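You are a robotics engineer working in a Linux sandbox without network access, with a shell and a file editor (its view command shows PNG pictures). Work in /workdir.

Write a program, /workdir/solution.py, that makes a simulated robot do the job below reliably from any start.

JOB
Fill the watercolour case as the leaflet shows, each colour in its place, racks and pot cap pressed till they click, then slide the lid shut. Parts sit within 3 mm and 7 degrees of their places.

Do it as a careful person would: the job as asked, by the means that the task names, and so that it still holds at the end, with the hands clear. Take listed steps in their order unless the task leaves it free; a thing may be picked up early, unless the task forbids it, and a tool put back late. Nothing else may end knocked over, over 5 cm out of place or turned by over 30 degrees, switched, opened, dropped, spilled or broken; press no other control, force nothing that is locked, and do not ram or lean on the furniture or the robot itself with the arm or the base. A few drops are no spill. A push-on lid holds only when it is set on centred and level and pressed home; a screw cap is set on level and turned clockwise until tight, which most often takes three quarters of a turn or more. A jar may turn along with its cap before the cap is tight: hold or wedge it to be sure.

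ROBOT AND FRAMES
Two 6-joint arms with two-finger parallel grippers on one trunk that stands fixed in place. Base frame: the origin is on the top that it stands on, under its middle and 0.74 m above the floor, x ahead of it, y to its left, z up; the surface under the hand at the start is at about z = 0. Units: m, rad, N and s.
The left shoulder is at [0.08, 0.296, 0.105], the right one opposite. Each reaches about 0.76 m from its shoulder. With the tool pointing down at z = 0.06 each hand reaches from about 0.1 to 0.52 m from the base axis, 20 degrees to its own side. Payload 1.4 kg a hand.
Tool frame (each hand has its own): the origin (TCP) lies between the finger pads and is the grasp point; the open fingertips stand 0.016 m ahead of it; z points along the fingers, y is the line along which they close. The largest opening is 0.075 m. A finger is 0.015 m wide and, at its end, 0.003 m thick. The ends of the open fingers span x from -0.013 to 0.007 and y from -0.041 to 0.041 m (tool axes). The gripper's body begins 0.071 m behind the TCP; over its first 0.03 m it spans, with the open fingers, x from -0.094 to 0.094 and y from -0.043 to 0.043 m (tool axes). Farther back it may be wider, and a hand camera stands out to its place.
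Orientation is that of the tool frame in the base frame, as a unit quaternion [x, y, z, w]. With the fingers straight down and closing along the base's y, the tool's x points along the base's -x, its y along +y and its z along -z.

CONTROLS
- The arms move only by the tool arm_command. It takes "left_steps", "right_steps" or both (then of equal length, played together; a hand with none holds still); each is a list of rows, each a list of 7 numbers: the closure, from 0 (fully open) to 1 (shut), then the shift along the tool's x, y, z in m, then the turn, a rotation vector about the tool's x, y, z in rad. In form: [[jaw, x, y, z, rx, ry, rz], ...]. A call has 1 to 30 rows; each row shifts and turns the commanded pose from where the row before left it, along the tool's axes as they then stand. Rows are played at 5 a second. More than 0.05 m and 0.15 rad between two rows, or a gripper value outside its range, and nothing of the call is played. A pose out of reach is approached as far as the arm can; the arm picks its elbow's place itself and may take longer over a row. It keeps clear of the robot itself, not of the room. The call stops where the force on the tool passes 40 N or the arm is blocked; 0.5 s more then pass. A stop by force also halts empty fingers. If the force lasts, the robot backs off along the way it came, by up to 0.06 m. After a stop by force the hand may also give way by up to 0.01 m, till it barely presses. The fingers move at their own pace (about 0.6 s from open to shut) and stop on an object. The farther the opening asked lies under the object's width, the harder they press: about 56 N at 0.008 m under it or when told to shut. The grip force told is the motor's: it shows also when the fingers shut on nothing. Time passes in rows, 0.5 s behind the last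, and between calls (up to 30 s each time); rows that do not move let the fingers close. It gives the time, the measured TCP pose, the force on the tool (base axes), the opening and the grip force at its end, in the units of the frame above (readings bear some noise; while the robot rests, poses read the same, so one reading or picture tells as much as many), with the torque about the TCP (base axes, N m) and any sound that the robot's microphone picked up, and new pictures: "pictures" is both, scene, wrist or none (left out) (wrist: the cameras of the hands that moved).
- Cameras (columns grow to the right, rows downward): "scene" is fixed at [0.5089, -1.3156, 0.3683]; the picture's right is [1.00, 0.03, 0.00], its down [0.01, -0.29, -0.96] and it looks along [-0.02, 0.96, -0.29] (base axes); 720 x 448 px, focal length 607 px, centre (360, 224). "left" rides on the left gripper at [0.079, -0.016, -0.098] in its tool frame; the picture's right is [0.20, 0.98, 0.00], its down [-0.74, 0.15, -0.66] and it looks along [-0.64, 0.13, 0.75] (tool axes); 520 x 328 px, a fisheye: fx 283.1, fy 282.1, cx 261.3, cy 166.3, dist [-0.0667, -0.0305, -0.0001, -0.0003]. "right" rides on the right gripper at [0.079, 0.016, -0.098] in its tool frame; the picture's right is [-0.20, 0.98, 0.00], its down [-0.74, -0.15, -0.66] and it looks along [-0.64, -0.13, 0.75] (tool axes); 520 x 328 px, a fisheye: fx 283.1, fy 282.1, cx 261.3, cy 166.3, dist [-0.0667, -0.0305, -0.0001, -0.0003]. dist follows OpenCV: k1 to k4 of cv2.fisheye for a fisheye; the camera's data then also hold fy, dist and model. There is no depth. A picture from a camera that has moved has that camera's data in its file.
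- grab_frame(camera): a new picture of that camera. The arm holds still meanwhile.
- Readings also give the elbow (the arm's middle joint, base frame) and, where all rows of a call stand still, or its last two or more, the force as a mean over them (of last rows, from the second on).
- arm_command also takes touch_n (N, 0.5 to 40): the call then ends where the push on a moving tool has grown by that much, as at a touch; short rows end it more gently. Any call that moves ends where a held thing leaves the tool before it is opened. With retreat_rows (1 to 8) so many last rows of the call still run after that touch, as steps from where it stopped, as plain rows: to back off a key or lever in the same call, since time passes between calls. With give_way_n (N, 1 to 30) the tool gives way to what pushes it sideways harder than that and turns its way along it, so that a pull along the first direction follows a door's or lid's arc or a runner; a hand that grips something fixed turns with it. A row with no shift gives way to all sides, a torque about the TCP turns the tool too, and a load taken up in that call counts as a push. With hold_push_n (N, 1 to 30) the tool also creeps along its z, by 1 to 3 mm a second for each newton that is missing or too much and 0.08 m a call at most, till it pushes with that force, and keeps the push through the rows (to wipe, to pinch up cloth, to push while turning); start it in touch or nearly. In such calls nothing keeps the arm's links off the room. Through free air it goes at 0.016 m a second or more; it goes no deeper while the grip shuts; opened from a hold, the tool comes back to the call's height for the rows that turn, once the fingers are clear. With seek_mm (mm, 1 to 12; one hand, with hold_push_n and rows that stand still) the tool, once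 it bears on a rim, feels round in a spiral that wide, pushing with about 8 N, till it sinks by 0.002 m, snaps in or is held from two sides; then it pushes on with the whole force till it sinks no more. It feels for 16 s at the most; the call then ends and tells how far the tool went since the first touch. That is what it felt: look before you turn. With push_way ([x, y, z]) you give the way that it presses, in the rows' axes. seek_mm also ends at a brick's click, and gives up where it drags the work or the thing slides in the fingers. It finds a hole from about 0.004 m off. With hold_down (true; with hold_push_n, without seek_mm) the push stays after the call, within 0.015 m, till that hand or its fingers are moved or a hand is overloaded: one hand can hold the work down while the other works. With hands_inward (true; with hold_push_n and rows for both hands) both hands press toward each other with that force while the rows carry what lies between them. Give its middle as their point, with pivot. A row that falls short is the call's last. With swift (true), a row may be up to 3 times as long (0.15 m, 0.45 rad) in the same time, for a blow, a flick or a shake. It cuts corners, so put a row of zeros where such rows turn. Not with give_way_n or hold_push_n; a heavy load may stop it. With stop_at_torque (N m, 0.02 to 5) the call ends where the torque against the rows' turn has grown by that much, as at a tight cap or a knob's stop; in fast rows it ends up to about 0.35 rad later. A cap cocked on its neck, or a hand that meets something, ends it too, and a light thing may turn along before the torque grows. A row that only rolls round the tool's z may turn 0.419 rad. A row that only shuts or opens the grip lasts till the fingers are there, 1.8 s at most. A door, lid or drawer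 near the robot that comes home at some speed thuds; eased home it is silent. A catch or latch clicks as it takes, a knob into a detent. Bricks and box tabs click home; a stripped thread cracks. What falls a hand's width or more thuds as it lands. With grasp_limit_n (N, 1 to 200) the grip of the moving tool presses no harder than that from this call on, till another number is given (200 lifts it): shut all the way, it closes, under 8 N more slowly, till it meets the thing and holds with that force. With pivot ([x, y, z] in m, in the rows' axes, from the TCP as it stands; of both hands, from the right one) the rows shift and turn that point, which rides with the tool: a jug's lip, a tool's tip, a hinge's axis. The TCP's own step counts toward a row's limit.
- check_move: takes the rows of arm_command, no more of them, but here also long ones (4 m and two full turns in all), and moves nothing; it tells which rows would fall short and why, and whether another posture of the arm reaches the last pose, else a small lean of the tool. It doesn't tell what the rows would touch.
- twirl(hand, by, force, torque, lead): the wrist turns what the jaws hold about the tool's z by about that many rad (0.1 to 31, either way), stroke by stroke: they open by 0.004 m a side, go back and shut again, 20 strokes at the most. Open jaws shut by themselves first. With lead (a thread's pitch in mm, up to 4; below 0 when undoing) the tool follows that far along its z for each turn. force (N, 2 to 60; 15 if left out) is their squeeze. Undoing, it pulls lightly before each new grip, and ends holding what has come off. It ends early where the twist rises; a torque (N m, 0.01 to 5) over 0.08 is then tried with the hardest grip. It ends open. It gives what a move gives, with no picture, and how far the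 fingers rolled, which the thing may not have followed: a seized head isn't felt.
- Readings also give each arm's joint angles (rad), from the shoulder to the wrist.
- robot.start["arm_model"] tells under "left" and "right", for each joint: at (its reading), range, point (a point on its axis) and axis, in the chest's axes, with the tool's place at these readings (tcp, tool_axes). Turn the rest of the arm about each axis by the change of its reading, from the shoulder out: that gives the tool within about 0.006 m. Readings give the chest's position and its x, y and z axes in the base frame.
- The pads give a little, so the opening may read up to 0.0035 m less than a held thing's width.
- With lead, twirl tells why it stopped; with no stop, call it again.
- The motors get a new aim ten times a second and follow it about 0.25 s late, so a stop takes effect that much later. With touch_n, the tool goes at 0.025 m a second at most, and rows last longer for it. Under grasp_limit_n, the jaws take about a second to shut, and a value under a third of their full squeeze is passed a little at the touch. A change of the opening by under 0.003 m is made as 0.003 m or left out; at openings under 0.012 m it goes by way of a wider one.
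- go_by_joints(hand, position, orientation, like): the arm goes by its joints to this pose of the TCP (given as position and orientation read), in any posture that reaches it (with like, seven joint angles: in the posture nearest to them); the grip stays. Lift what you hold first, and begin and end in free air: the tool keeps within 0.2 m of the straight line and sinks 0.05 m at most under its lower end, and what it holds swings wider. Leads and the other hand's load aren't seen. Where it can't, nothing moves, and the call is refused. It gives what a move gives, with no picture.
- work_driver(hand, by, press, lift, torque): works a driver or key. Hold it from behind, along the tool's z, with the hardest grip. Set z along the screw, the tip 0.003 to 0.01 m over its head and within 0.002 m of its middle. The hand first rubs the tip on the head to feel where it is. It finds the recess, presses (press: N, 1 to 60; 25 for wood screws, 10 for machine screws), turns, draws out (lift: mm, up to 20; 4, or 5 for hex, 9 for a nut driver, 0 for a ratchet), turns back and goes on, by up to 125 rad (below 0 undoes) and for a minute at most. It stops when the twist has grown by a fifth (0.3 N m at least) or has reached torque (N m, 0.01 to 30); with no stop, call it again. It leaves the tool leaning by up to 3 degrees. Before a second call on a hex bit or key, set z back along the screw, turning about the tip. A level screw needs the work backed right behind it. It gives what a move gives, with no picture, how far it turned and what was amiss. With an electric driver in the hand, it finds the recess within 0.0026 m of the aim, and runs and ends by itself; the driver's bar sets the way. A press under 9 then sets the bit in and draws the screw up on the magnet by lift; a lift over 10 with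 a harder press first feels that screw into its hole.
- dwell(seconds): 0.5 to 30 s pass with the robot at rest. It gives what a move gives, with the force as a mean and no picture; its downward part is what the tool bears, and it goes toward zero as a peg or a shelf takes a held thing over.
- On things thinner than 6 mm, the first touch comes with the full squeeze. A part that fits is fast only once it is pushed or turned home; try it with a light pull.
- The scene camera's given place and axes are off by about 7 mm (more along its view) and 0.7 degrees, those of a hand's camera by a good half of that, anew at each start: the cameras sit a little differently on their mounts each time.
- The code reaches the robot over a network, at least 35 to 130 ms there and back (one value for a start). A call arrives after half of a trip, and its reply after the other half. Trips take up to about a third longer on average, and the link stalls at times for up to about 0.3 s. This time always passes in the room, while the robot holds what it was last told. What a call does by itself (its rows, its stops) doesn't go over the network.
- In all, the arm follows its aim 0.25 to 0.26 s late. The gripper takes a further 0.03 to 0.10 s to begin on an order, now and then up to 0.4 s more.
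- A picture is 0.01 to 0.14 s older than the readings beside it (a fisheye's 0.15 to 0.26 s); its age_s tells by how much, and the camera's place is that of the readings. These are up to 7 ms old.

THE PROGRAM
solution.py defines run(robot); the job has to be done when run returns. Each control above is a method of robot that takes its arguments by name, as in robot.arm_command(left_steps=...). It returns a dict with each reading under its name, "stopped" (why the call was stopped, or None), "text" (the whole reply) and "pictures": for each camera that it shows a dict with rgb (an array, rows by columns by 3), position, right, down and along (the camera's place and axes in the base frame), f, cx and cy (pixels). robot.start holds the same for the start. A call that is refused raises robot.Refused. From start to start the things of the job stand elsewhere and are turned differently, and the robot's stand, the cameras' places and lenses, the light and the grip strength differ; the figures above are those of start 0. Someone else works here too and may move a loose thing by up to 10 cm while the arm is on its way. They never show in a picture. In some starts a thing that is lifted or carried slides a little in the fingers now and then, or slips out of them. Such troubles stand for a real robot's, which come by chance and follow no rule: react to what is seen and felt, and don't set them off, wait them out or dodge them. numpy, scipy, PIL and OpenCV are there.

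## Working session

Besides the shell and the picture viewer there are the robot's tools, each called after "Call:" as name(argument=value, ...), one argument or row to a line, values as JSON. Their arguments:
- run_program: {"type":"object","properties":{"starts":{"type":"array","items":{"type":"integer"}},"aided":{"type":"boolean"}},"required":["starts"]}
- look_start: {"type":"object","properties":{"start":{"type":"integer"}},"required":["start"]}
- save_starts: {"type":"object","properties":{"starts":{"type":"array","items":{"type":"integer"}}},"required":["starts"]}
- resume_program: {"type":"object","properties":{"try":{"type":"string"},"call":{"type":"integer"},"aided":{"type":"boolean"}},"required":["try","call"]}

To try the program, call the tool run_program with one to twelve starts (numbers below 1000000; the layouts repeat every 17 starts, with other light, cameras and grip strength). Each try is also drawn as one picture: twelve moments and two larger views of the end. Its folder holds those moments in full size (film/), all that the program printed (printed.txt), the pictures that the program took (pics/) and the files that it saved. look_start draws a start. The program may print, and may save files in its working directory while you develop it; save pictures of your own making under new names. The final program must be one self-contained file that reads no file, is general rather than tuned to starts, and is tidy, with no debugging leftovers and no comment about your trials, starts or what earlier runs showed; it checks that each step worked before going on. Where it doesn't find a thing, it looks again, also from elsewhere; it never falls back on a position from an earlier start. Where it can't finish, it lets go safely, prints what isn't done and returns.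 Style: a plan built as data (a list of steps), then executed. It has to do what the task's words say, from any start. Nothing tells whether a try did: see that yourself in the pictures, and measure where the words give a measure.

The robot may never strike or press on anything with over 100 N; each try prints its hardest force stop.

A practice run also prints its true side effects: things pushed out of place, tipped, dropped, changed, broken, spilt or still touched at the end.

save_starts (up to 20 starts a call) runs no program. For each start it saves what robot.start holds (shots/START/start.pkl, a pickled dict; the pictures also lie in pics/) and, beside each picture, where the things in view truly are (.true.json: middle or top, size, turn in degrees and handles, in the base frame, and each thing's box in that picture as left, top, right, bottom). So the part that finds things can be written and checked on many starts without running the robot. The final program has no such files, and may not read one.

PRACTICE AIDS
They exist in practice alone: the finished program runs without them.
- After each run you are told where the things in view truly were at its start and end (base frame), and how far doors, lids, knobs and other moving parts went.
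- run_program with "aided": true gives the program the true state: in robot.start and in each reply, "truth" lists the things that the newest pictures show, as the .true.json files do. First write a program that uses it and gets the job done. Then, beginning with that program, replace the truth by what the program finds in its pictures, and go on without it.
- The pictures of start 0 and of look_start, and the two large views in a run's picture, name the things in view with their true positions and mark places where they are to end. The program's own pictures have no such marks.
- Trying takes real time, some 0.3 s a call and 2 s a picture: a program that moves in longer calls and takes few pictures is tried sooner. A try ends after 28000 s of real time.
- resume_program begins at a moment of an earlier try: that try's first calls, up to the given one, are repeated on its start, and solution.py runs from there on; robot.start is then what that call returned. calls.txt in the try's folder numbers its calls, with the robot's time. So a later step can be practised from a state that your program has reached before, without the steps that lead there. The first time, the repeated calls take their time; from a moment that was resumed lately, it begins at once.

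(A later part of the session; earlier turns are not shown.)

View /workdir/pics/a.png

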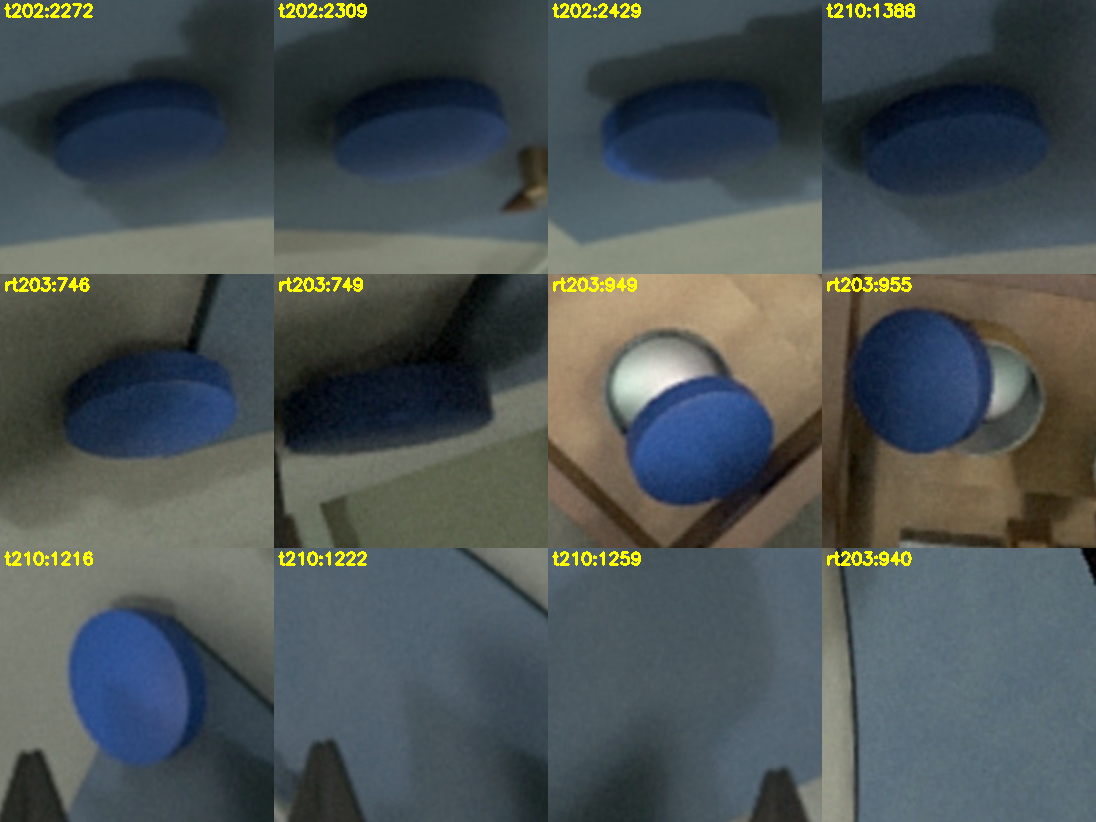

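```bash
cd /workdir && wc -l src/*.py && cat src/b_vision.py
```

```text
   256 src/a_geometry.py
   432 src/b_vision.py
   144 src/c_scene.py
   251 src/d_arm.py
    83 src/e_calibration.py
   177 src/f_parts.py
   221 src/g_room.py
   113 src/h_survey.py
   130 src/i_find.py
   215 src/j_grasps.py
   173 src/j_slides.py
   501 src/k_handler.py
   430 src/l_worker.py
    52 src/m_plan.py
  3178 total
# ---------------------------------------------------------------- pictures

class View:
    """A picture, its lens, the camera's pose T and the pixels that show nothing of use."""

    def __init__(self, picture):
        self.rgb = np.asarray(picture["rgb"])
        self.focal = np.array([picture["f"], picture.get("fy", picture["f"])])
        self.centre = np.array([picture["cx"], picture["cy"]])
        self.dist = picture.get("dist")
        axes = np.array([picture["right"], picture["down"], picture["along"]]).T
        self.T = pose(picture["position"], Rotation.from_matrix(axes).as_matrix())
        rows, columns = np.indices(self.rgb.shape[:2])
        self.off_lens = np.zeros(self.rgb.shape[:2], bool)
        if self.dist is not None:
            self.off_lens = np.hypot(columns - self.centre[0], rows - self.centre[1]) > 0.88 * self.focal[0]
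        self.blocked = self.off_lens.copy()
        self.gain = np.ones(3, np.float32)
        self._tone = None

    @property
    def eye(self):
        return self.T[:3, 3]

    @property
    def tone(self):
        """The white-balanced picture on a square-root scale, on which grain is about even."""
        if self._tone is None:
            smooth = cv2.GaussianBlur(self.rgb.astype(np.float32), (0, 0), 0.6)
            self._tone = np.sqrt(smooth * self.gain + 4)
        return self._tone

    def balance(self, gain):
        self.gain, self._tone = np.float32(gain), None

    def project(self, points):
        local = (points - self.T[:3, 3]) @ self.T[:3, :3]
        if self.dist is None:
            return local[..., :2] / np.maximum(local[..., 2:], 1e-3) * self.focal + self.centre
        radius = np.hypot(local[..., 0], local[..., 1]) + 1e-12
        angle = np.arctan2(radius, local[..., 2])
        bent = np.minimum(angle, 1.2) ** 2
        bent = angle * np.polyval([*self.dist[::-1], 1], bent)
        return local[..., :2] * (bent / radius)[..., None] * self.focal + self.centre

    def sees(self, pixels, blocked=None):
        blocked = self.blocked if blocked is None else blocked
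        u, v = np.round(pixels[..., 0]).astype(int), np.round(pixels[..., 1]).astype(int)
        height, width = blocked.shape
        inside = (u > 1) & (u < width - 2) & (v > 1) & (v < height - 2)
        return inside & ~blocked[np.clip(v, 0, height - 1), np.clip(u, 0, width - 1)]

    def cover(self, hulls, margin=2):
        """The pixels covered by convex bodies, each given by its corners."""
        mask = np.zeros(self.blocked.shape, np.uint8)
        for corners in hulls:
            points = (corners[:, None] + np.linspace(0, 1, 5)[:, None, None, None]
                      * (corners[None] - corners[:, None])).reshape(-1, 3)
            points = points[unit(points - self.eye) @ self.T[:3, 2] > 0.2]
            if len(points) > 2:
                cv2.fillConvexPoly(mask, cv2.convexHull(np.int32(self.project(points) + 0.5)), 1)
        return cv2.dilate(mask, np.ones((2 * margin + 1,) * 2, np.uint8)) > 0

    def without(self, hulls):
        """The same view with these convex bodies in the way."""
        view = copy(self)
        view._tone, view.blocked = self.tone, self.blocked | self.cover(hulls, 1)
        return view

    def cover_balls(self, balls):
        mask = np.zeros(self.blocked.shape, np.uint8)
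        rays = balls[:, :3] - self.eye
        for ball, ray, pixel in zip(balls, rays, self.project(balls[:, :3])):
            if unit(ray) @ self.T[:3, 2] > 0.3:
                radius = int(1.1 * self.focal[0] * ball[3] / norm(ray)) + 2
                cv2.circle(mask, (int(pixel[0]), int(pixel[1])), radius, 1, -1)
        return mask > 0


def sample(image, pixels, how=cv2.INTER_LINEAR):
    grid = np.float32(pixels if pixels.ndim == 3 else pixels[None])
    values = cv2.remap(image, grid[..., 0], grid[..., 1], how, borderMode=cv2.BORDER_REPLICATE)
    return values if pixels.ndim == 3 else values[0]


def warmth(tone):
    """Log of red over blue: above zero on wood, below it on the boards."""
    return 2 * np.log(tone[..., 0] / tone[..., 2])


def likeness(tone, colour):
    """From 0 to 1, how much pixels look like a colour, lit or in shadow."""
    ratio = 2 * np.log(tone / colour)
    light, vivid = ratio.mean(-1), np.std(2 * np.log(colour))
    return np.exp(-ratio.var(-1) / (2 * (0.12 + 0.35 * vivid) ** 2) - light ** 2 / (2 * (0.55 + 2.5 * vivid + 0.5 * (light < 0)) ** 2))


# ---------------------------------------------------------------- wire models
# A wire is an array of rows (point, tangent, look). Seen from outside, the face that an edge
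# bounds lies to the left of its tangent, and the look tells how that face shows against the rest.

ANY, BRIGHT, DARK, LINE, PAINTED, ON_WHITE, WARM, COOL = range(8)


def edge(a, b, look=ANY, step=4.0):
    """Samples along a straight edge given in mm."""
    a, b = np.array(a, float), np.array(b, float)
    count = max(2, int(round(norm(b - a) / step)))
    along = (np.arange(count)[:, None] + 0.5) / count
    return np.c_[MM * (a + along * (b - a)), np.tile(unit(b - a), (count, 1)), np.full(count, look)]


def loop(corners, look, step=4.0):
    return np.vstack([edge(a, b, look, step) for a, b in zip(corners, np.roll(corners, -1, 0))])


def rectangle(half_x, half_y, z, x=0.0, y=0.0):
    return np.array([[x + i * half_x, y + j * half_y, z] for i, j in ((1, -1), (1, 1), (-1, 1), (-1, -1))])


def ring(radius, z, look, x=0.0, y=0.0, count=32):
    c, s = np.cos(np.arange(count) * 2 * np.pi / count), np.sin(np.arange(count) * 2 * np.pi / count)
    return np.c_[MM * (x + radius * c), MM * (y + radius * s), np.full(count, MM * z), -s, c, 0 * c, np.full(count, look)]


def facing(wire, eye, slant=0.0):
    """Which samples of a level, anticlockwise outline lie on sides that the eye sees, at least at a slant."""
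    return (np.cross(wire[:, 3:6], UP) * unit(eye - wire[:, :3])).sum(1) > slant


def silhouette(half_x, half_y, low, high, eye, look, step):
    """The level edges that outline an upright box: low on the near sides, high on the far ones."""
    wire = loop(rectangle(half_x, half_y, high), look, step)
    wire[facing(wire, eye), 2] = MM * low
    return wire


def behind(points, eye, boxes):
    """Which points are hidden from the eye by any of the boxes (low, high; mm)."""
    way = eye - points
    way[np.abs(way) < 1e-9] = 1e-9
    hidden = np.zeros(len(points), bool)
    for low, high in boxes:
        a, b = (MM * (np.array(low) + 0.2) - points) / way, (MM * (np.array(high) - 0.2) - points) / way
        hidden |= np.minimum(np.maximum(a, b).min(1), 1) > np.maximum(np.minimum(a, b).max(1), 0)
    return hidden


def box_corners(low, high):
    return np.array([[x, y, z] for x in (low[0], high[0]) for y in (low[1], high[1]) for z in (low[2], high[2])])


# The case in mm: x runs to its open end, y to the row of warm colours.
CASE_LENGTH, CASE_WIDTH, CASE_HEIGHT = 128, 75, 51
INNER_LENGTH, INNER_WIDTH, SILL, FLOOR, DECK, DECK_EDGE = 120, 65, 41.6, 13, 18.4, 44
GROOVE = (42.7, 47.2)
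POT_SEAT, WELL_SEATS = (83, 27.8), ((64, -30.1), (102, -30.1))
RACK_SEATS = ((-41.7, 26), (-41.7, -26))
CASE_WALLS = [((-CASE_LENGTH, INNER_WIDTH, 0), (CASE_LENGTH, CASE_WIDTH, CASE_HEIGHT)),
              ((-CASE_LENGTH, -CASE_WIDTH, 0), (CASE_LENGTH, -INNER_WIDTH, CASE_HEIGHT)),
              ((-CASE_LENGTH, -CASE_WIDTH, 0), (-INNER_LENGTH, CASE_WIDTH, CASE_HEIGHT)),
              ((INNER_LENGTH, -CASE_WIDTH, 0), (CASE_LENGTH, CASE_WIDTH, SILL)),
              ((-CASE_LENGTH, -CASE_WIDTH, 0), (CASE_LENGTH, CASE_WIDTH, FLOOR)),
              ((DECK_EDGE, -CASE_WIDTH, 0), (CASE_LENGTH, CASE_WIDTH, DECK))]
BOARD_SIZE, BOARD_HEIGHT = (154, 129.5), 6
LEAFLET_WIDTH, LEAFLET_TOP = 211.5, (146, 266)


def case_outline(eye, up=UP):
    wire = silhouette(CASE_LENGTH, CASE_WIDTH, 0, CASE_HEIGHT, eye, WARM, 5)
    sill = (wire[:, 0] > MM * (CASE_LENGTH - 0.1)) & (np.abs(wire[:, 1]) < MM * INNER_WIDTH) & (wire[:, 2] > 0)
    wire[sill, 2] = MM * SILL
    return wire[~behind(wire[:, :3], eye, CASE_WALLS)]


def case_edges():
    a, b, top, x, y = CASE_LENGTH, CASE_WIDTH, CASE_HEIGHT, INNER_LENGTH, INNER_WIDTH
    lines = [((a, b, top), (-a, b, top)), ((-a, b, top), (-a, -b, top)), ((-a, -b, top), (a, -b, top)),
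             ((a, -y, SILL), (a, y, SILL)), ((x, -y, SILL), (x, y, SILL))]
    floor = [((DECK_EDGE, y, FLOOR), (-x, y, FLOOR)), ((-x, y, FLOOR), (-x, -y, FLOOR)),
             ((-x, -y, FLOOR), (DECK_EDGE, -y, FLOOR)), ((DECK_EDGE, -y, DECK), (x, -y, DECK)),
             ((x, -y, DECK), (x, y, DECK)), ((x, y, DECK), (DECK_EDGE, y, DECK))]
    return np.vstack([edge(*line) for line in lines] + [edge(*line, BRIGHT) for line in floor]
                     + [loop(rectangle(a, b, 0), DARK, 6)])


CASE_EDGES = case_edges()
CASE_MOUTH = loop(rectangle(INNER_LENGTH, INNER_WIDTH, CASE_HEIGHT)[::-1], ANY)
CASE_MOUTH = CASE_MOUTH[CASE_MOUTH[:, 0] < MM * (INNER_LENGTH - 0.1)]


def case_wire(eye, up=UP):
    seats = [ring(19.5, DECK, DARK, *POT_SEAT)] + [ring(16.5, DECK, DARK, *seat) for seat in WELL_SEATS]
    mouth = CASE_MOUTH.copy()
    inside = facing(mouth, eye)     # there the groove's lower edge shows better than the rim
    mouth[inside, 2], mouth[inside, 6] = MM * GROOVE[0], DARK
    wire = np.vstack([CASE_EDGES, mouth] + seats)
    return wire[~behind(wire[:, :3], eye, CASE_WALLS)]


def board_outline(eye, up=UP):
    return silhouette(*BOARD_SIZE, 0, BOARD_HEIGHT, eye, COOL, 6)


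def board_wire(eye, up=UP):
    wire = silhouette(*BOARD_SIZE, 0, BOARD_HEIGHT, eye, DARK, 5)
    wire[wire[:, 2] > 0, 6] = ANY
    return wire


def leaflet_corners():
    (back, top), half = LEAFLET_TOP, LEAFLET_WIDTH
    return np.array([[0, half, 0], [0, -half, 0], [back, -half, top], [back, half, top]], float)


def leaflet_wire(eye, up=UP):
    return loop(leaflet_corners(), BRIGHT, 8)


PAN_BODY, PAINT = (10, 15, 10.7), (9.5, 14.5, 13.3)


def pan_wire(eye, up=UP):
    """The paint's outline and the edges of the white body, whichever way up the pan lies."""
    wires, paint_shown = [], eye[2] > MM * PAINT[2] + 0.15 * norm(eye)
    if paint_shown:
        wires.append(silhouette(*PAINT[:2], PAN_BODY[2], PAINT[2], eye, PAINTED, 2.2))
        wires[0][facing(wires[0], eye, 0.25), 6] = ON_WHITE
    half = np.array(PAN_BODY) / (1, 1, 2)
    middle = half * UP
    shown = {(axis, sign): sign * (eye[axis] / MM - middle[axis]) > half[axis] + 0.06 * norm(eye) / MM
             for axis in range(3) for sign in (1, -1)}
    for (axis, sign), visible in shown.items():
        if not visible or (axis, sign) == (2, 1):
            continue
        normal, u = sign * np.eye(3)[axis], np.eye(3)[(axis + 1) % 3]
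        for out in (u, np.cross(normal, u), -u, -np.cross(normal, u)):
            other = (int(np.argmax(np.abs(out))), int(round(out.sum())))
            along, spot = np.cross(normal, out) * half, middle + (normal + out) * half
            if normal @ up > 0.7:
                wires.append(edge(spot - along, spot + along, BRIGHT, 2.2))
                if other == (2, 1) and not paint_shown:
                    spot = (normal + UP) * PAINT
                    wires.append(edge(spot - 0.9 * along, spot + 0.9 * along, ANY, 2.2))
            elif not shown[other] and other != (2, 1):
                wires.append(edge(spot - along, spot + along, ANY, 3))
    return np.vstack(wires)


RACK, CELL, CELL_PITCH, CELL_FLOOR = (61.5, 18.5, 10), (10.6, 15.6), 24, 2


def rack_top():
    cells = [loop(rectangle(*CELL, RACK[2], CELL_PITCH * i)[::-1], BRIGHT, 3.5) for i in range(-2, 3)]
    return np.vstack([loop(rectangle(*RACK), BRIGHT, 3)] + cells)


RACK_TOP = rack_top()


def rack_wire(eye, up=UP):
    return RACK_TOP


WELL, POT, CAP = (16.2, 17), (18.8, 24), (20.7, 10)
WELL_MOUTH = 13.6


def cylinder_wire(radius, height, eye, top, bottom=ANY):
    """The outline of a cylinder; top and bottom are the looks of its ends when they face the eye."""
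    wires = []
    for z, look, sign in ((height, top, 1), (0, bottom, -1)):
        end = ring(radius, z, look, count=44) * (1, 1, 1, sign, sign, 1, 1)
        if sign * (eye[2] - MM * z) < 0.1 * norm(eye):
            end = ring(radius, z, ANY)
            end = end[facing(end, eye)]
        wires.append(end)
    if norm(eye[:2]) > 2.5 * MM * radius:
        for sign in (1, -1):
            angle = np.arctan2(eye[1], eye[0]) + sign * np.arccos(MM * radius / norm(eye[:2]))
            x, y = radius * np.cos(angle), radius * np.sin(angle)
            wires.append(edge((x, y, 0), (x, y, height), ANY, 3.5))
    return np.vstack(wires)


def well_wire(eye, up=UP):
    mouth = ring(WELL_MOUTH, WELL[1], BRIGHT) * (1, 1, 1, -1, -1, -1, 1)
    return np.vstack([cylinder_wire(*WELL, eye, BRIGHT, BRIGHT)] + [mouth] * bool(eye[2] > 0.3 * norm(eye)))


def pot_wire(eye, up=UP):
    return cylinder_wire(*POT, eye, ANY)


def cap_wire(eye, up=UP):
    return cylinder_wire(*CAP, eye, PAINTED, PAINTED)


BRUSH_RADIUS, BRUSH_BUTT, BRUSH_NECK, BRUSH_FERRULE, BRUSH_TIP = 4.0, -78, 41, 64.5, 79


def brush_wire(eye, up=UP):
    """The outline of the handle, ferrule and hair; the origin lies on the axis, x runs to the tip."""
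    side = BRUSH_RADIUS * unit(np.cross(eye, (1, 0, 0)))
    top = BRUSH_RADIUS * unit(eye * (0, 1, 1))
    butt, neck, end, tip = np.outer([BRUSH_BUTT + BRUSH_RADIUS, BRUSH_NECK, BRUSH_FERRULE, BRUSH_TIP - 3], (1, 0, 0))
    away = BRUSH_RADIUS * unit(np.cross(eye - MM * butt, side))
    return np.vstack([edge(butt - side, neck - side, PAINTED), edge(neck + side, butt + side, PAINTED),
                      edge(neck + top - 0.5 * side, neck + top + 0.5 * side, PAINTED, 0.7),
                      edge(butt + away + 0.25 * side, butt + away - 0.25 * side, PAINTED, 0.6),
                      edge(neck - side, end - side), edge(end + side, neck + side),
                      edge(end - side, tip - 0.2 * side, ANY, 2.5), edge(tip + 0.2 * side, end + side, ANY, 2.5)])


LID, LID_BAND, HANDLE = (123.5, 68.5, 3.6), (119.3, 61.2), (21.4, 7, 21)


def lid_wire(eye, up=UP):
    """The clear lid shows by its handle and a white band, which from afar is a mere line."""
    band = [loop(rectangle(*LID_BAND, LID[2]), LINE)]
    if norm(eye) < 0.22:
        band = [loop(rectangle(*np.add(LID_BAND, 1.65 * side), LID[2])[::side], BRIGHT) for side in (1, -1)]
    return np.vstack(band + [loop(rectangle(*HANDLE), ANY, 2)])


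# A finger's outline in mm from its pad: down the outer front edge, over the tip, up the back of the pad.
FINGER_EDGES = np.array([[[7, 21.6, -45], [7, 7.45, -11.1]], [[7, 7.45, -11.1], [7, 2.8, 15]],
                         [[7, 2.5, 16], [7, 0, 16]], [[-13.7, 0, 5], [-39, 0, -33]]])


def finger_wire(gap, eye):
    wires, gap = [], gap if gap > 0.0005 else -0.002
    for sign in (1, -1):
        pad_shown = gap > 0.02 and sign * eye[1] < gap / 2 - 0.012
        for ends, step in zip(FINGER_EDGES[:3 + pad_shown], (2.1, 2.1, 0.5, 2.7)):
            wires.append(edge(*((ends + (0, gap / MM / 2, 0)) * (1, sign, 1))[::sign], DARK, step))
    return np.vstack(wires)


def finger_hulls(gap):
    tip = [[7, 0, 16], [7, 2.7, 16], [-6.5, 0, 16], [-6.5, 2.7, 16]]
    knee = [[7, 0, -11], [7, 7.5, -11], [-24.5, 0, -11], [-24.5, 7.5, -11]]
    root = [[7, 0, -70], [7, 25, -70], [7, 23.5, -49], [-61, 0, -65], [-61, 20, -65]]
    hulls = [(np.array(piece) + (0, gap / MM / 2, 0)) * (1, sign, 1)
             for piece in (tip + knee, knee + root) for sign in (1, -1)]
    return [MM * hull for hull in hulls + [box_corners((-90, -62, -85), (7, 62, -61))]]


# ---------------------------------------------------------------- fitting a wire to a picture

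@dataclass
class Fit:
    T: np.ndarray
    score: float        # share of the visible samples that lie on an edge
    count: int          # visible samples
    info: np.ndarray    # what the picture alone tells about a nudge of T


def edge_strength(view, pixels, normals, looks, reach, blocked, paint):
    """Edges of the right look across each sample: their offsets in pixels and strengths, 0 to 1."""
    coarse = max(1.0, reach / 8)
    steps = np.arange(-reach - 2.5 * coarse, reach + 2.6 * coarse, 0.5 * coarse)
    line = pixels[:, None] + steps[:, None] * normals[:, None]
    along = normals[:, None, ::-1] * (1.3, -1.3)
    profile = sum(sample(view.tone, line + k * along, cv2.INTER_CUBIC) for k in (-1, 0, 1)) / 3
    profile = np.maximum(profile, 1)
    change = profile[:, 5:-3] - profile[:, 3:-5]
    grey = profile.mean(2)
    inner, outer = profile[:, 8:], profile[:, :-8]
    size, rise = norm(change) / np.sqrt(3), change.mean(2)
    strength, trust = size.copy(), np.ones_like(size)
    for look in np.unique(looks):
        rows = looks == look
        if look in (BRIGHT, DARK):
            strength[rows] = rise[rows] * (1 if look == BRIGHT else -1)
        elif look == LINE:
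            ridge = grey[rows, 4:-4] - 0.5 * (grey[rows, 8:] + grey[rows, :-8])
            sides = grey[rows, 4:-4] - np.maximum(grey[rows, 8:], grey[rows, :-8])
            strength[rows], trust[rows] = ridge, ramp(sides / np.maximum(ridge, 0.01), -0.3, 0.3)
        elif look == PAINTED and paint is not None:
            like = likeness(inner[rows], paint)
            trust[rows] = like * np.maximum(ramp(like - likeness(outer[rows], paint), 0.05, 0.4), 0.3)
        elif look == ON_WHITE:
            strength[rows] = 0.7 * (profile[rows, 3:-5].min(2) - profile[rows, 5:-3].min(2))
        elif look in (WARM, COOL):
            mask = ramp((1 if look == WARM else -1) * warmth(profile[rows]), 0.1, 0.35)
            strength[rows] = 2 * (mask[:, 5:-3] - mask[:, 3:-5])
    free = view.sees(line, blocked)
    free = free[:, 2:-6] & free[:, 6:-2]
    before, here, after = strength[:, :-2], strength[:, 1:-1], strength[:, 2:]
    peak = (here > before) & (here >= after) & (here > 0.06) & free[:, 1:-1]
    offsets = steps[5:-5] + 0.25 * coarse * (before - after) / np.minimum(before - 2 * here + after, -1e-9)
    here = np.maximum(here, 0)
    return np.where(peak, offsets, 0), peak * trust[:, 1:-1] * here ** 2 / (here ** 2 + 0.2 ** 2)


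def fit(view, wire_of, T, spread, reaches=(8, 5, 3, 2), paint=None, blocked=None, hidden=None, start=None):
    """The pose near T at which a wire lies on the picture's edges.

    spread holds the doubt in T as six deviations or as a covariance, both for a nudge.
    """
    blocked = view.blocked if blocked is None else blocked
    prior = np.diag(1 / np.square(spread)) if np.ndim(spread) == 1 else np.linalg.inv(spread)
    now = T if start is None else start
    for reach in np.repeat(reaches, 2):
        wire = wire_of(apply(inv(now), view.eye), now[2, :3])
        points = apply(now, wire[:, :3])
        pixels = view.project(points)
        shown = view.sees(pixels, blocked)
        if hidden is not None:
            shown &= ~hidden(points, view.eye)
        if shown.sum() < 6:
            return Fit(now, 0.0, 0, np.zeros((6, 6)))
        wire, points, pixels = wire[shown], points[shown], pixels[shown]
        slopes = np.stack([view.project(points + 1e-5 * e) - pixels for e in np.eye(3)], 2) / 1e-5
        tangents = unit(np.einsum("nij,nj->ni", slopes, wire[:, 3:6] @ now[:3, :3].T))
        normals = tangents[:, ::-1] * (1, -1)
        across = np.einsum("ni,nij->nj", normals, slopes)
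        J = np.c_[across, np.cross(points - now[:3, 3], across)]
        offsets, strengths = edge_strength(view, pixels, normals, wire[:, 6], reach + 1, blocked, paint)
        step, rows, moved = np.zeros(6), np.arange(len(J)), between(T, now)
        for _ in range(5):
            misses = offsets - (J @ step)[:, None]
            weights = strengths * np.exp(-0.5 * (misses / (reach / 2.5)) ** 2)
            best = weights.argmax(1)
            weight = weights[rows, best] / (0.3 + 0.1 * reach) ** 2
            info = J.T @ (J * weight[:, None])
            step = np.linalg.solve(info + prior, J.T @ (weight * offsets[rows, best]) - prior @ moved)
        now = nudge(now, step)
    return Fit(now, float(weights[rows, best].mean()), len(J), info)
```

```bash
cd /workdir && cat src/f_parts.py src/i_find.py
```

```text
# ---------------------------------------------------------------- the parts and how to find them

# Tones on a scale on which the table has TABLE_TONE.
TABLE_TONE = 12
PAINTS = {"yellow": (17.3, 16, 8.1), "orange": (17.1, 12.1, 7.2), "red": (14.7, 8.2, 8.4), "pink": (17.1, 13, 15),
          "purple": (11.5, 8.9, 13.2), "blue": (8, 9.8, 15.4), "teal": (7.8, 13.8, 14.5), "green": (8.6, 13.1, 8.3),
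          "brown": (11.4, 9.4, 8.1), "black": (8.6, 8.5, 8.5)}
TOP_TONES = {"pan": (15.5, 15.3, 15.5), "rack": (13.9, 13.8, 14.1), "well": (13.2, 13.1, 13.2), "pot": (11.9, 12, 12.3),
             "cap": (7.5, 9.6, 13.8), "brush": (13, 8.3, 8.5)}


def unlike(tone, colour):
    """The squared distance of a tone from a colour, in units of what shade, which deepens it, and glare do to it."""
    seen, wanted = np.log(tone), np.log(colour)
    light = seen.mean(-1) - wanted.mean()
    hue = wanted - wanted.mean()
    off = seen - wanted - light[..., None]
    deeper = off @ unit(hue)
    return (((light + 0.05) / np.where(light < -0.05, 0.2, 0.14)) ** 2 + (norm(off) ** 2 - deeper ** 2) / 0.03 ** 2
            + ((deeper + 0.6 * norm(hue) * light) / (0.025 + 0.2 * norm(hue))) ** 2)


def match_paints(parts):
    """All different paints for the loose pans whose paint was seen, and how unlike these are in all."""
    pans = [part for part in parts if part.paints and part.seat is None]
    names = [name for name in PAINTS if not any(part.colour == name for part in parts if part.seat is not None)]
    costs = np.reshape([np.minimum(unlike(pan.paints, PAINTS[name]), 60).mean() for pan in pans for name in names], (len(pans), len(names)))
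    rows, columns = linear_sum_assignment(costs)
    return {pans[row]: names[column] for row, column in zip(rows, columns)}, costs[rows, columns].sum()


def upright(x, y, z):
    return (-x, -y, 0), (x, y, z)


class Kind:
    """A sort of part: its wire, its boxes in mm, the turns that leave it the same and the ways it can lie."""

    def __init__(self, name, count, wire, boxes, symmetry, turns=(), patch=None, propped=0, weight=0.0, outline=None, warmth=0, mouth=None):
        self.name, self.count, self.wire, self.boxes, self.symmetry = name, count, wire, boxes, symmetry
        self.patch = patch          # where its paint shows, in mm: half length, half width, height
        self.propped = propped      # how high over the board it is laid out
        self.weight = weight        # in N, where it matters
        self.outline, self.warmth = outline, warmth     # a large thing's wire against the table, and the sign of its colour
        self.mouth = mouth          # the inner radius of a hollow part's open end, in mm
        self.round = len(symmetry) > 2 and symmetry[1, 2, 2] == 1
        low, high = MM * np.array(boxes[0])
        self.middle, self.half = (low + high) / 2, (high - low) / 2
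        self.overturn = pose(self.middle) @ OVER @ pose(-self.middle)
        self.corners = MM * np.vstack([box_corners(*box) for box in boxes])
        self.surface = np.c_[(*combinations(*(np.linspace(a, b, np.clip(int((b - a) / 0.001), 2, 45)) for a, b in zip(low, high))),)]
        self.surface = self.surface[box_distance(self.surface, low, high) > -1e-6]
        if self.round:
            self.surface = self.surface[norm(self.surface[:, :2]) <= high[0]]
        self.rim = np.vstack([ring(high[0] / MM, z, ANY) if self.round else loop(rectangle(*high[:2] / MM, z), ANY, 5)
                              for z in (low[2] / MM, high[2] / MM)])[:, :3]
        self.rests = [shift(z=-apply(turn @ pose(-self.middle), self.corners)[:, 2].min()) @ turn @ pose(-self.middle)
                      for turn in (np.eye(4), *turns)]
        radius = self.half.min()
        centres = combinations(*(np.linspace(a + radius, b - radius, 1 + int(np.ceil((b - a - 2 * radius) / 0.03 - 1e-6)))
                                 for a, b in zip(low, high)))
        self.balls = np.c_[(*centres, np.full(len(centres[0]), radius))]

    def upper_wire(self, eye, up=UP):
        """The wire without the low edges of a tall part, which a seat may hide."""
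        wire = self.wire(eye, up)
        return wire[wire[:, 2] > self.middle[2] + 0.002] if self.half[2] > 0.006 and up[2] > 0.7 else wire


HALF_TURN, ALL_ROUND = np.array([0, np.pi]), np.arange(24) * 15 * DEG
ON_SIDE, ON_END, OVER = rot_y(np.pi / 2), rot_x(np.pi / 2), rot_y(np.pi)
PAN_KIND = Kind("pan", 10, pan_wire, [upright(10, 15, 14)], rot_z(HALF_TURN), (ON_SIDE, ON_END, OVER), (6, 10, 13))
RACK_KIND = Kind("rack", 2, rack_wire, [upright(*RACK)], rot_z(HALF_TURN))
WELL_KIND = Kind("well", 2, well_wire, [upright(16, 16, 17)], rot_z(ALL_ROUND), (ON_SIDE,), mouth=WELL_MOUTH)
POT_KIND = Kind("pot", 1, pot_wire, [upright(19, 19, 24)], rot_z(ALL_ROUND), (ON_SIDE,))
CAP_KIND = Kind("cap", 1, cap_wire, [upright(CAP[0], *CAP)], rot_z(ALL_ROUND), (ON_SIDE,), (11, 11, 10), mouth=18.7)
BRUSH_KIND = Kind("brush", 1, brush_wire, [((-80, -4.5, -4.5), (80, 4.5, 4.5))], rot_x(ALL_ROUND), (), (35, 1, 3), 7.5)
LID_KIND = Kind("lid", 1, lid_wire, [upright(*LID), upright(*HANDLE)], rot_z(HALF_TURN), propped=7, weight=1.8)
CASE_KIND = Kind("case", 1, case_wire, [upright(CASE_LENGTH, CASE_WIDTH, CASE_HEIGHT)], rot_z([0]), outline=case_outline, warmth=1)
BOARD_KIND = Kind("board", 2, board_wire, [upright(*BOARD_SIZE, BOARD_HEIGHT)], rot_z([0]), outline=board_outline, warmth=-1)
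LARGE_KINDS, CLICKING_KINDS = (LID_KIND, CASE_KIND, BOARD_KIND), (RACK_KIND, CAP_KIND)
LOOK_ALIKES = ((LID_KIND,), (RACK_KIND,), (BRUSH_KIND,), (CAP_KIND,), (WELL_KIND, POT_KIND), (PAN_KIND,))


@dataclass(eq=False)
class Part:
    kind: Kind
    T: np.ndarray
    score: float = 0.0
    tone: np.ndarray = None     # of its upper face, when it was found
    paints: list = field(default_factory=list)      # the tones that a pan's paint was seen in
    colour: str = None          # of that paint
    seat: np.ndarray = None     # its pose in the case, once it is there
    drags: int = 0              # how often it has been dragged

    @property
    def middle(self):
        return apply(self.T, self.kind.middle)

    def seated_wire(self, eye):
        """Its upper edges in the case's frame, as far as an eye sees them over the walls."""
        wire = self.kind.upper_wire(apply(inv(self.seat), eye))
        wire = np.c_[apply(self.seat, wire[:, :3]), wire[:, 3:6] @ self.seat[:3, :3].T, wire[:, 6]]
        return wire[~behind(wire[:, :3], eye, CASE_WALLS[:4])]

    def covers(self, other, margin=0.0):
        """Whether the middle of another thing lies within this one's outline."""
        return box_distance(apply(inv(self.T), other.middle)[:2], -self.kind.half[:2], self.kind.half[:2]) < margin

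    def among(self, parts, by_count=True):
        """Whether this part, as it was seen before, is one of these: by its place, its paint, or since all of its kind are there."""
        alike = [other for other in parts if other.kind is self.kind]
        return by_count and len(alike) == self.kind.count or any(
            norm(other.middle - self.middle) < 0.03 or self.colour and other.colour == self.colour for other in alike)

    def overlaps(self, other):
        if abs(self.middle[2] - other.middle[2]) > sum(np.abs(part.T[2, :3]) @ part.kind.half for part in (self, other)) / 2:
            return False
        return any(box_distance(apply(inv(a.T), b.middle) - a.kind.middle, -a.kind.half, a.kind.half) < 0.9 * b.kind.half[:2].min()
                   for a, b in ((self, other), (other, self)))


def paint_at(view, kind, T):
    """The tone of a part's paint if it lies at T, or None where that doesn't show."""
    if kind.patch is None:
        return None
    if kind is not BRUSH_KIND and apply(inv(T), view.eye)[2] < MM * kind.patch[2] + 0.2 * norm(view.eye - T[:3, 3]):
        return None
    x, y = combinations(np.linspace(-1, 1, 5), np.linspace(-1, 1, 5))
    pixels = view.project(apply(T, MM * np.c_[x, y, 1 + 0 * x] * kind.patch))
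    shown = view.sees(pixels)
    return np.median(sample(view.tone, pixels[shown]), 0) if shown.sum() > 5 else None


class Mosaic:
    """Several views merged into a plan of the edges that lie at a height over the ground."""
    STEP, WAYS = 0.0015, 12

    def __init__(self, views, ground, low, high, height):
        x, y = np.meshgrid(*(np.arange(a, b, self.STEP) for a, b in zip(low, high)))
        self.points = np.dstack([x, y, ground(np.dstack([x, y, 0 * x]), 0.01) + height])
        edges, self.seen = np.zeros(x.shape + (2,), np.float32), np.zeros(x.shape, np.float32)
        for view in views:
            rows, columns = np.nonzero(worth(view, self.points[::8, ::8]) > 0.01)
            if len(rows) == 0:
                continue
            window = tuple(slice(max(0, 8 * i.min() - 8), 8 * i.max() + 8) for i in (rows, columns))
            weight = cv2.erode(np.float32(worth(view, self.points[window])), np.ones((3, 3)))
            plan = sample(view.tone, view.project(self.points[window]))
            gx, gy = (cv2.Sobel(plan, cv2.CV_32F, *order, scale=1 / 8) for order in ((1, 0), (0, 1)))
            tensor = np.dstack([(gx * gx - gy * gy).mean(2), 2 * (gx * gy).mean(2), (gx * gx + gy * gy).mean(2)])
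            tensor = cv2.GaussianBlur(tensor, (0, 0), 0.9)
            edges[window] += tensor[..., :2] * (weight / (tensor[..., 2] + 0.16 ** 2))[..., None]
            self.seen[window] += weight
        edges /= self.seen[..., None] + 0.01
        angles = 2 * np.pi * np.arange(self.WAYS) / self.WAYS
        self.maps = [np.pad(edges @ np.float32([-np.cos(a), -np.sin(a)]), 100) for a in angles]

    def peaks(self, wire, period):
        """The level poses that best fit a wire seen from above, the best first."""
        wire = wire[np.linspace(0, len(wire) - 1, min(len(wire), 56)).astype(int)]
        height, width = self.seen.shape
        best, turn = np.full((height, width), -1, np.float32), np.zeros((height, width))
        for yaw in np.arange(0, period + 1e-6, np.clip(0.003 / norm(wire[:, :2]).max(), 0.035, 0.17)):
            spots = np.round(apply(rot_z(yaw), wire[:, :3]) / self.STEP).astype(int) + 100
            ways = np.round((np.arctan2(wire[:, 4], wire[:, 3]) + yaw) * self.WAYS / np.pi).astype(int) % self.WAYS
            total = np.zeros((height, width), np.float32)
            for (u, v, _), way in zip(spots, ways):
                total += self.maps[way][v:v + height, u:u + width]
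            turn[total > best] = yaw
            np.maximum(best, total, out=best)
        best /= len(wire)
        rows, columns = np.nonzero((best == cv2.dilate(best, np.ones((9, 9)))) & (best > 0.17))
        found = sorted(zip(best[rows, columns], rows, columns), reverse=True)[:80]
        return [pose(self.points[r, c]) @ rot_z(turn[r, c]) for _, r, c in found]


# ---------------------------------------------------------------- finding the parts

VIEW_NOISE = np.diag([0.001, 0.001, 0.0004, 0.004, 0.004, 0.01]) ** 2
PLAN_HEIGHTS = MM * np.array([11, 15.5, 22, 30])


def top_tone(view, kind, T):
    """The tone of the middle of a part's upper face, on the scale of the ground round it; None if hidden."""
    top = np.abs(T[2, :3]) > 0.7
    spots = np.c_[(*combinations(*([np.sign(T[2, k])] if top[k] else np.linspace(-0.55, 0.55, 5) for k in range(3))),)]
    middle = kind.middle - (0.02, 0, 0) * np.array(kind is BRUSH_KIND)
    face = view.project(apply(T, middle + spots * kind.half))
    ground = view.project(apply(T, middle) * (1, 1, 0) + ring(38, 0, ANY)[:, :3])
    face, ground = (sample(view.tone, pixels)[view.sees(pixels)] for pixels in (face, ground))
    return TABLE_TONE * np.median(face, 0) / np.median(ground.max(1)) if len(face) > 8 < len(ground) else None


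def depth_noise(view, kind, T):
    """One picture tells a small part's distance only roughly."""
    ray = np.r_[unit(apply(T, kind.middle) - view.eye), 0, 0, 0]
    return np.outer(ray, ray) * (0.00003 / kind.half.max()) ** 2


def examine(kind, T, views, spread, wire=None, noise=VIEW_NOISE, **options):
    """A part as fitted near T in several views, scored by how well they bear it out."""
    doubt, scores, weights, tones = np.diag(np.square(spread)), [], [], []
    for view in views:
        error = noise + depth_noise(view, kind, T) * (wire is not None)
        found = fit(view, wire or kind.wire, T, doubt + error, (9, 6, 4, 2.5), paint_at(view, kind, T), **options)
        share = found.count / len((wire or kind.wire)(apply(inv(T), view.eye), T[2, :3]))
        if share < 0.3:
            continue
        scores.append(found.score)
        weights.append(share ** 2 * (0.05 + worth(view, apply(T, kind.middle))))
        tones.append(top_tone(view, kind, found.T))
        if found.score > 0.3:
            T = nudge(T, doubt @ np.linalg.solve(doubt + error, between(T, found.T)))
            doubt = np.linalg.inv(np.linalg.inv(doubt) + np.linalg.solve(np.eye(6) + found.info @ error, found.info))
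    tones = [tone for tone in tones if tone is not None]
    return Part(kind, T, np.dot(scores, weights) / (sum(weights) + 0.02), np.median(tones, 0) if tones else None)


def best_views(views, kind, T, count=3):
    corners = apply(T, np.vstack([kind.corners[:8], kind.middle]))
    worths = [worth(view, corners).mean() * view.sees(view.project(corners)).mean() ** 2 for view in views]
    return [views[k] for k in np.argsort(worths)[::-1][:count] if worths[k] > 0.15 * max(worths)]


def resting_part(room, kind, T, views):
    """The part that lies at about the level pose T, flat or leaning on an edge."""
    guesses = [room.settled(kind, T, grow) for grow in (0.002, -0.002)]
    views, parts = best_views(views, kind, guesses[0]), []
    for guess in guesses[:1 + (norm(between(*guesses)[3:]) > 0.05)]:
        spread = (0.003, 0.003, 0.0003, 0.008, 0.008, min(0.1, 0.003 / kind.half.max()))
        if kind is LID_KIND or norm(between(T, guess)[3:]) > 0.03:
            spread = np.maximum(spread, (0, 0, 0.0015, 0.04, 0.04, 0))
        parts.append(examine(kind, guess, views, spread))
    return parts[-1] if parts[-1].score > parts[0].score + 0.04 else parts[0]


def merit(room, part):
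    """A part's score, less for a wrong colour, as of a pan whose paint another one has."""
    if part.kind is LID_KIND:
        return part.score
    if part.tone is None:
        return part.score - 0.15
    strange = unlike(part.tone, TOP_TONES[part.kind.name])
    if part.kind is PAN_KIND and part.T[2, 2] > 0.7:
        part.paints = [part.tone]
        strange = match_paints(room.parts + [part])[1] - match_paints(room.parts)[1]
    return part.score - 0.02 * max(0, strange - 4)


def candidates(room, views, kind, rest, plan_at):
    """Level poses at which a part may lie one way up, the likeliest first."""
    if kind is BRUSH_KIND:
        return [T @ rot_z(end) @ shift(-MM * (BRUSH_BUTT + BRUSH_NECK) / 2) @ rest
                for T in red_streaks(views, room.bench) for end in HALF_TURN]
    wire = kind.wire(apply(inv(rest), 9 * UP), rest[2, :3])
    wire = np.c_[apply(rest, wire[:, :3]), wire[:, 3:6] @ rest[:3, :3].T]
    plan = plan_at(PLAN_HEIGHTS[np.abs(PLAN_HEIGHTS - np.median(wire[:, 2]) - MM * kind.propped).argmin()])
    standing = abs(rest[2, 2]) > 0.9
    return [level(T) @ rot_z(end) @ rest for T in plan.peaks(wire, 0 if kind.round and standing else np.pi)
            for end in HALF_TURN[:2 - standing]]


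def parts_in_case(room, kind, rest, views, plans, leaning):
    """The parts that may have fallen into the case and lie there about one way up, or lean far over from that."""
    leans = rot(apply(rot_z(np.arange(6) * np.pi / 3), np.array([0.6, 0, 0]))) if leaning else [np.eye(4)]
    guesses = []
    for floor, plan_at in plans.items() if views else ():
        places = [T for T in candidates(room, views, kind, rest, plan_at) if room.case.covers(Part(kind, T)) and room.vacant(Part(kind, T))]
        for T in places[:2 if leaning else 5]:
            middle = apply(T, kind.middle)
            guesses += [pose(middle + floor * UP) @ lean @ pose(-middle) @ T for lean in leans]
    return [examine(kind, T, views, (0.003, 0.003, 0.004, 0.25, 0.25, 0.15), hidden=room.behind_walls) for T in guesses]


def find_parts(room, views, points, case_views=(), least=0.45):
    """Add to the room's parts those missing ones that the views show among the points, or in the case."""
    hulls = [apply(room.case.T, CASE_KIND.corners), apply(room.leaflet, MM * leaflet_corners())]
    views = [view.without(hulls) for view in views]

    def plans(views, ground, points):
        return cache(lambda height: Mosaic(views, ground, points[:, :2].min(0), points[:, :2].max(0), height))

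    def belief(part):
        """A part's merit, less if it lies in an unlikely way or where a close look has found none."""
        ups = np.abs(part.T[2, :3]) > 0.7
        unlikely = 0 if part.T[2, 2] > 0.7 or part.kind is BRUSH_KIND else 0.08 if ups[0] or part.kind.round else 0.15
        misses = sum(kind is part.kind and norm(place - part.middle) < 0.012 for kind, place in room.phantoms)
        return merit(room, part) - unlikely - 0.07 * min(misses, 2)

    plan_at = plans(views, room.ground, points)
    floors = {z: plans(case_views, lambda points, soft, z=z: z + 0 * points[..., 0], hulls[0]) for z in MM * np.array([FLOOR + 1, 21, 28, 36])}
    for kinds in LOOK_ALIKES:
        found = []
        for way_up, leaning in [(k, False) for k in range(len(kinds[0].rests))] + [(0, True)]:
            for kind in filter(room.missing, kinds):
                rest = kind.rests[way_up]
                if not leaning:
                    places = [T for T in candidates(room, views, kind, rest, plan_at) if room.vacant(Part(kind, T))]
                    found += [resting_part(room, kind, T, views) for T in places[:2 * room.missing(kind) + 8]]
                found += parts_in_case(room, kind, rest, case_views, floors, leaning)
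            for part in sorted(found, key=belief, reverse=True):
                if room.missing(part.kind) and belief(part) > (least if leaning else 0.56) and room.vacant(part):
                    room.parts.append(replace(part, score=belief(part)))
    room.name_paints()
```

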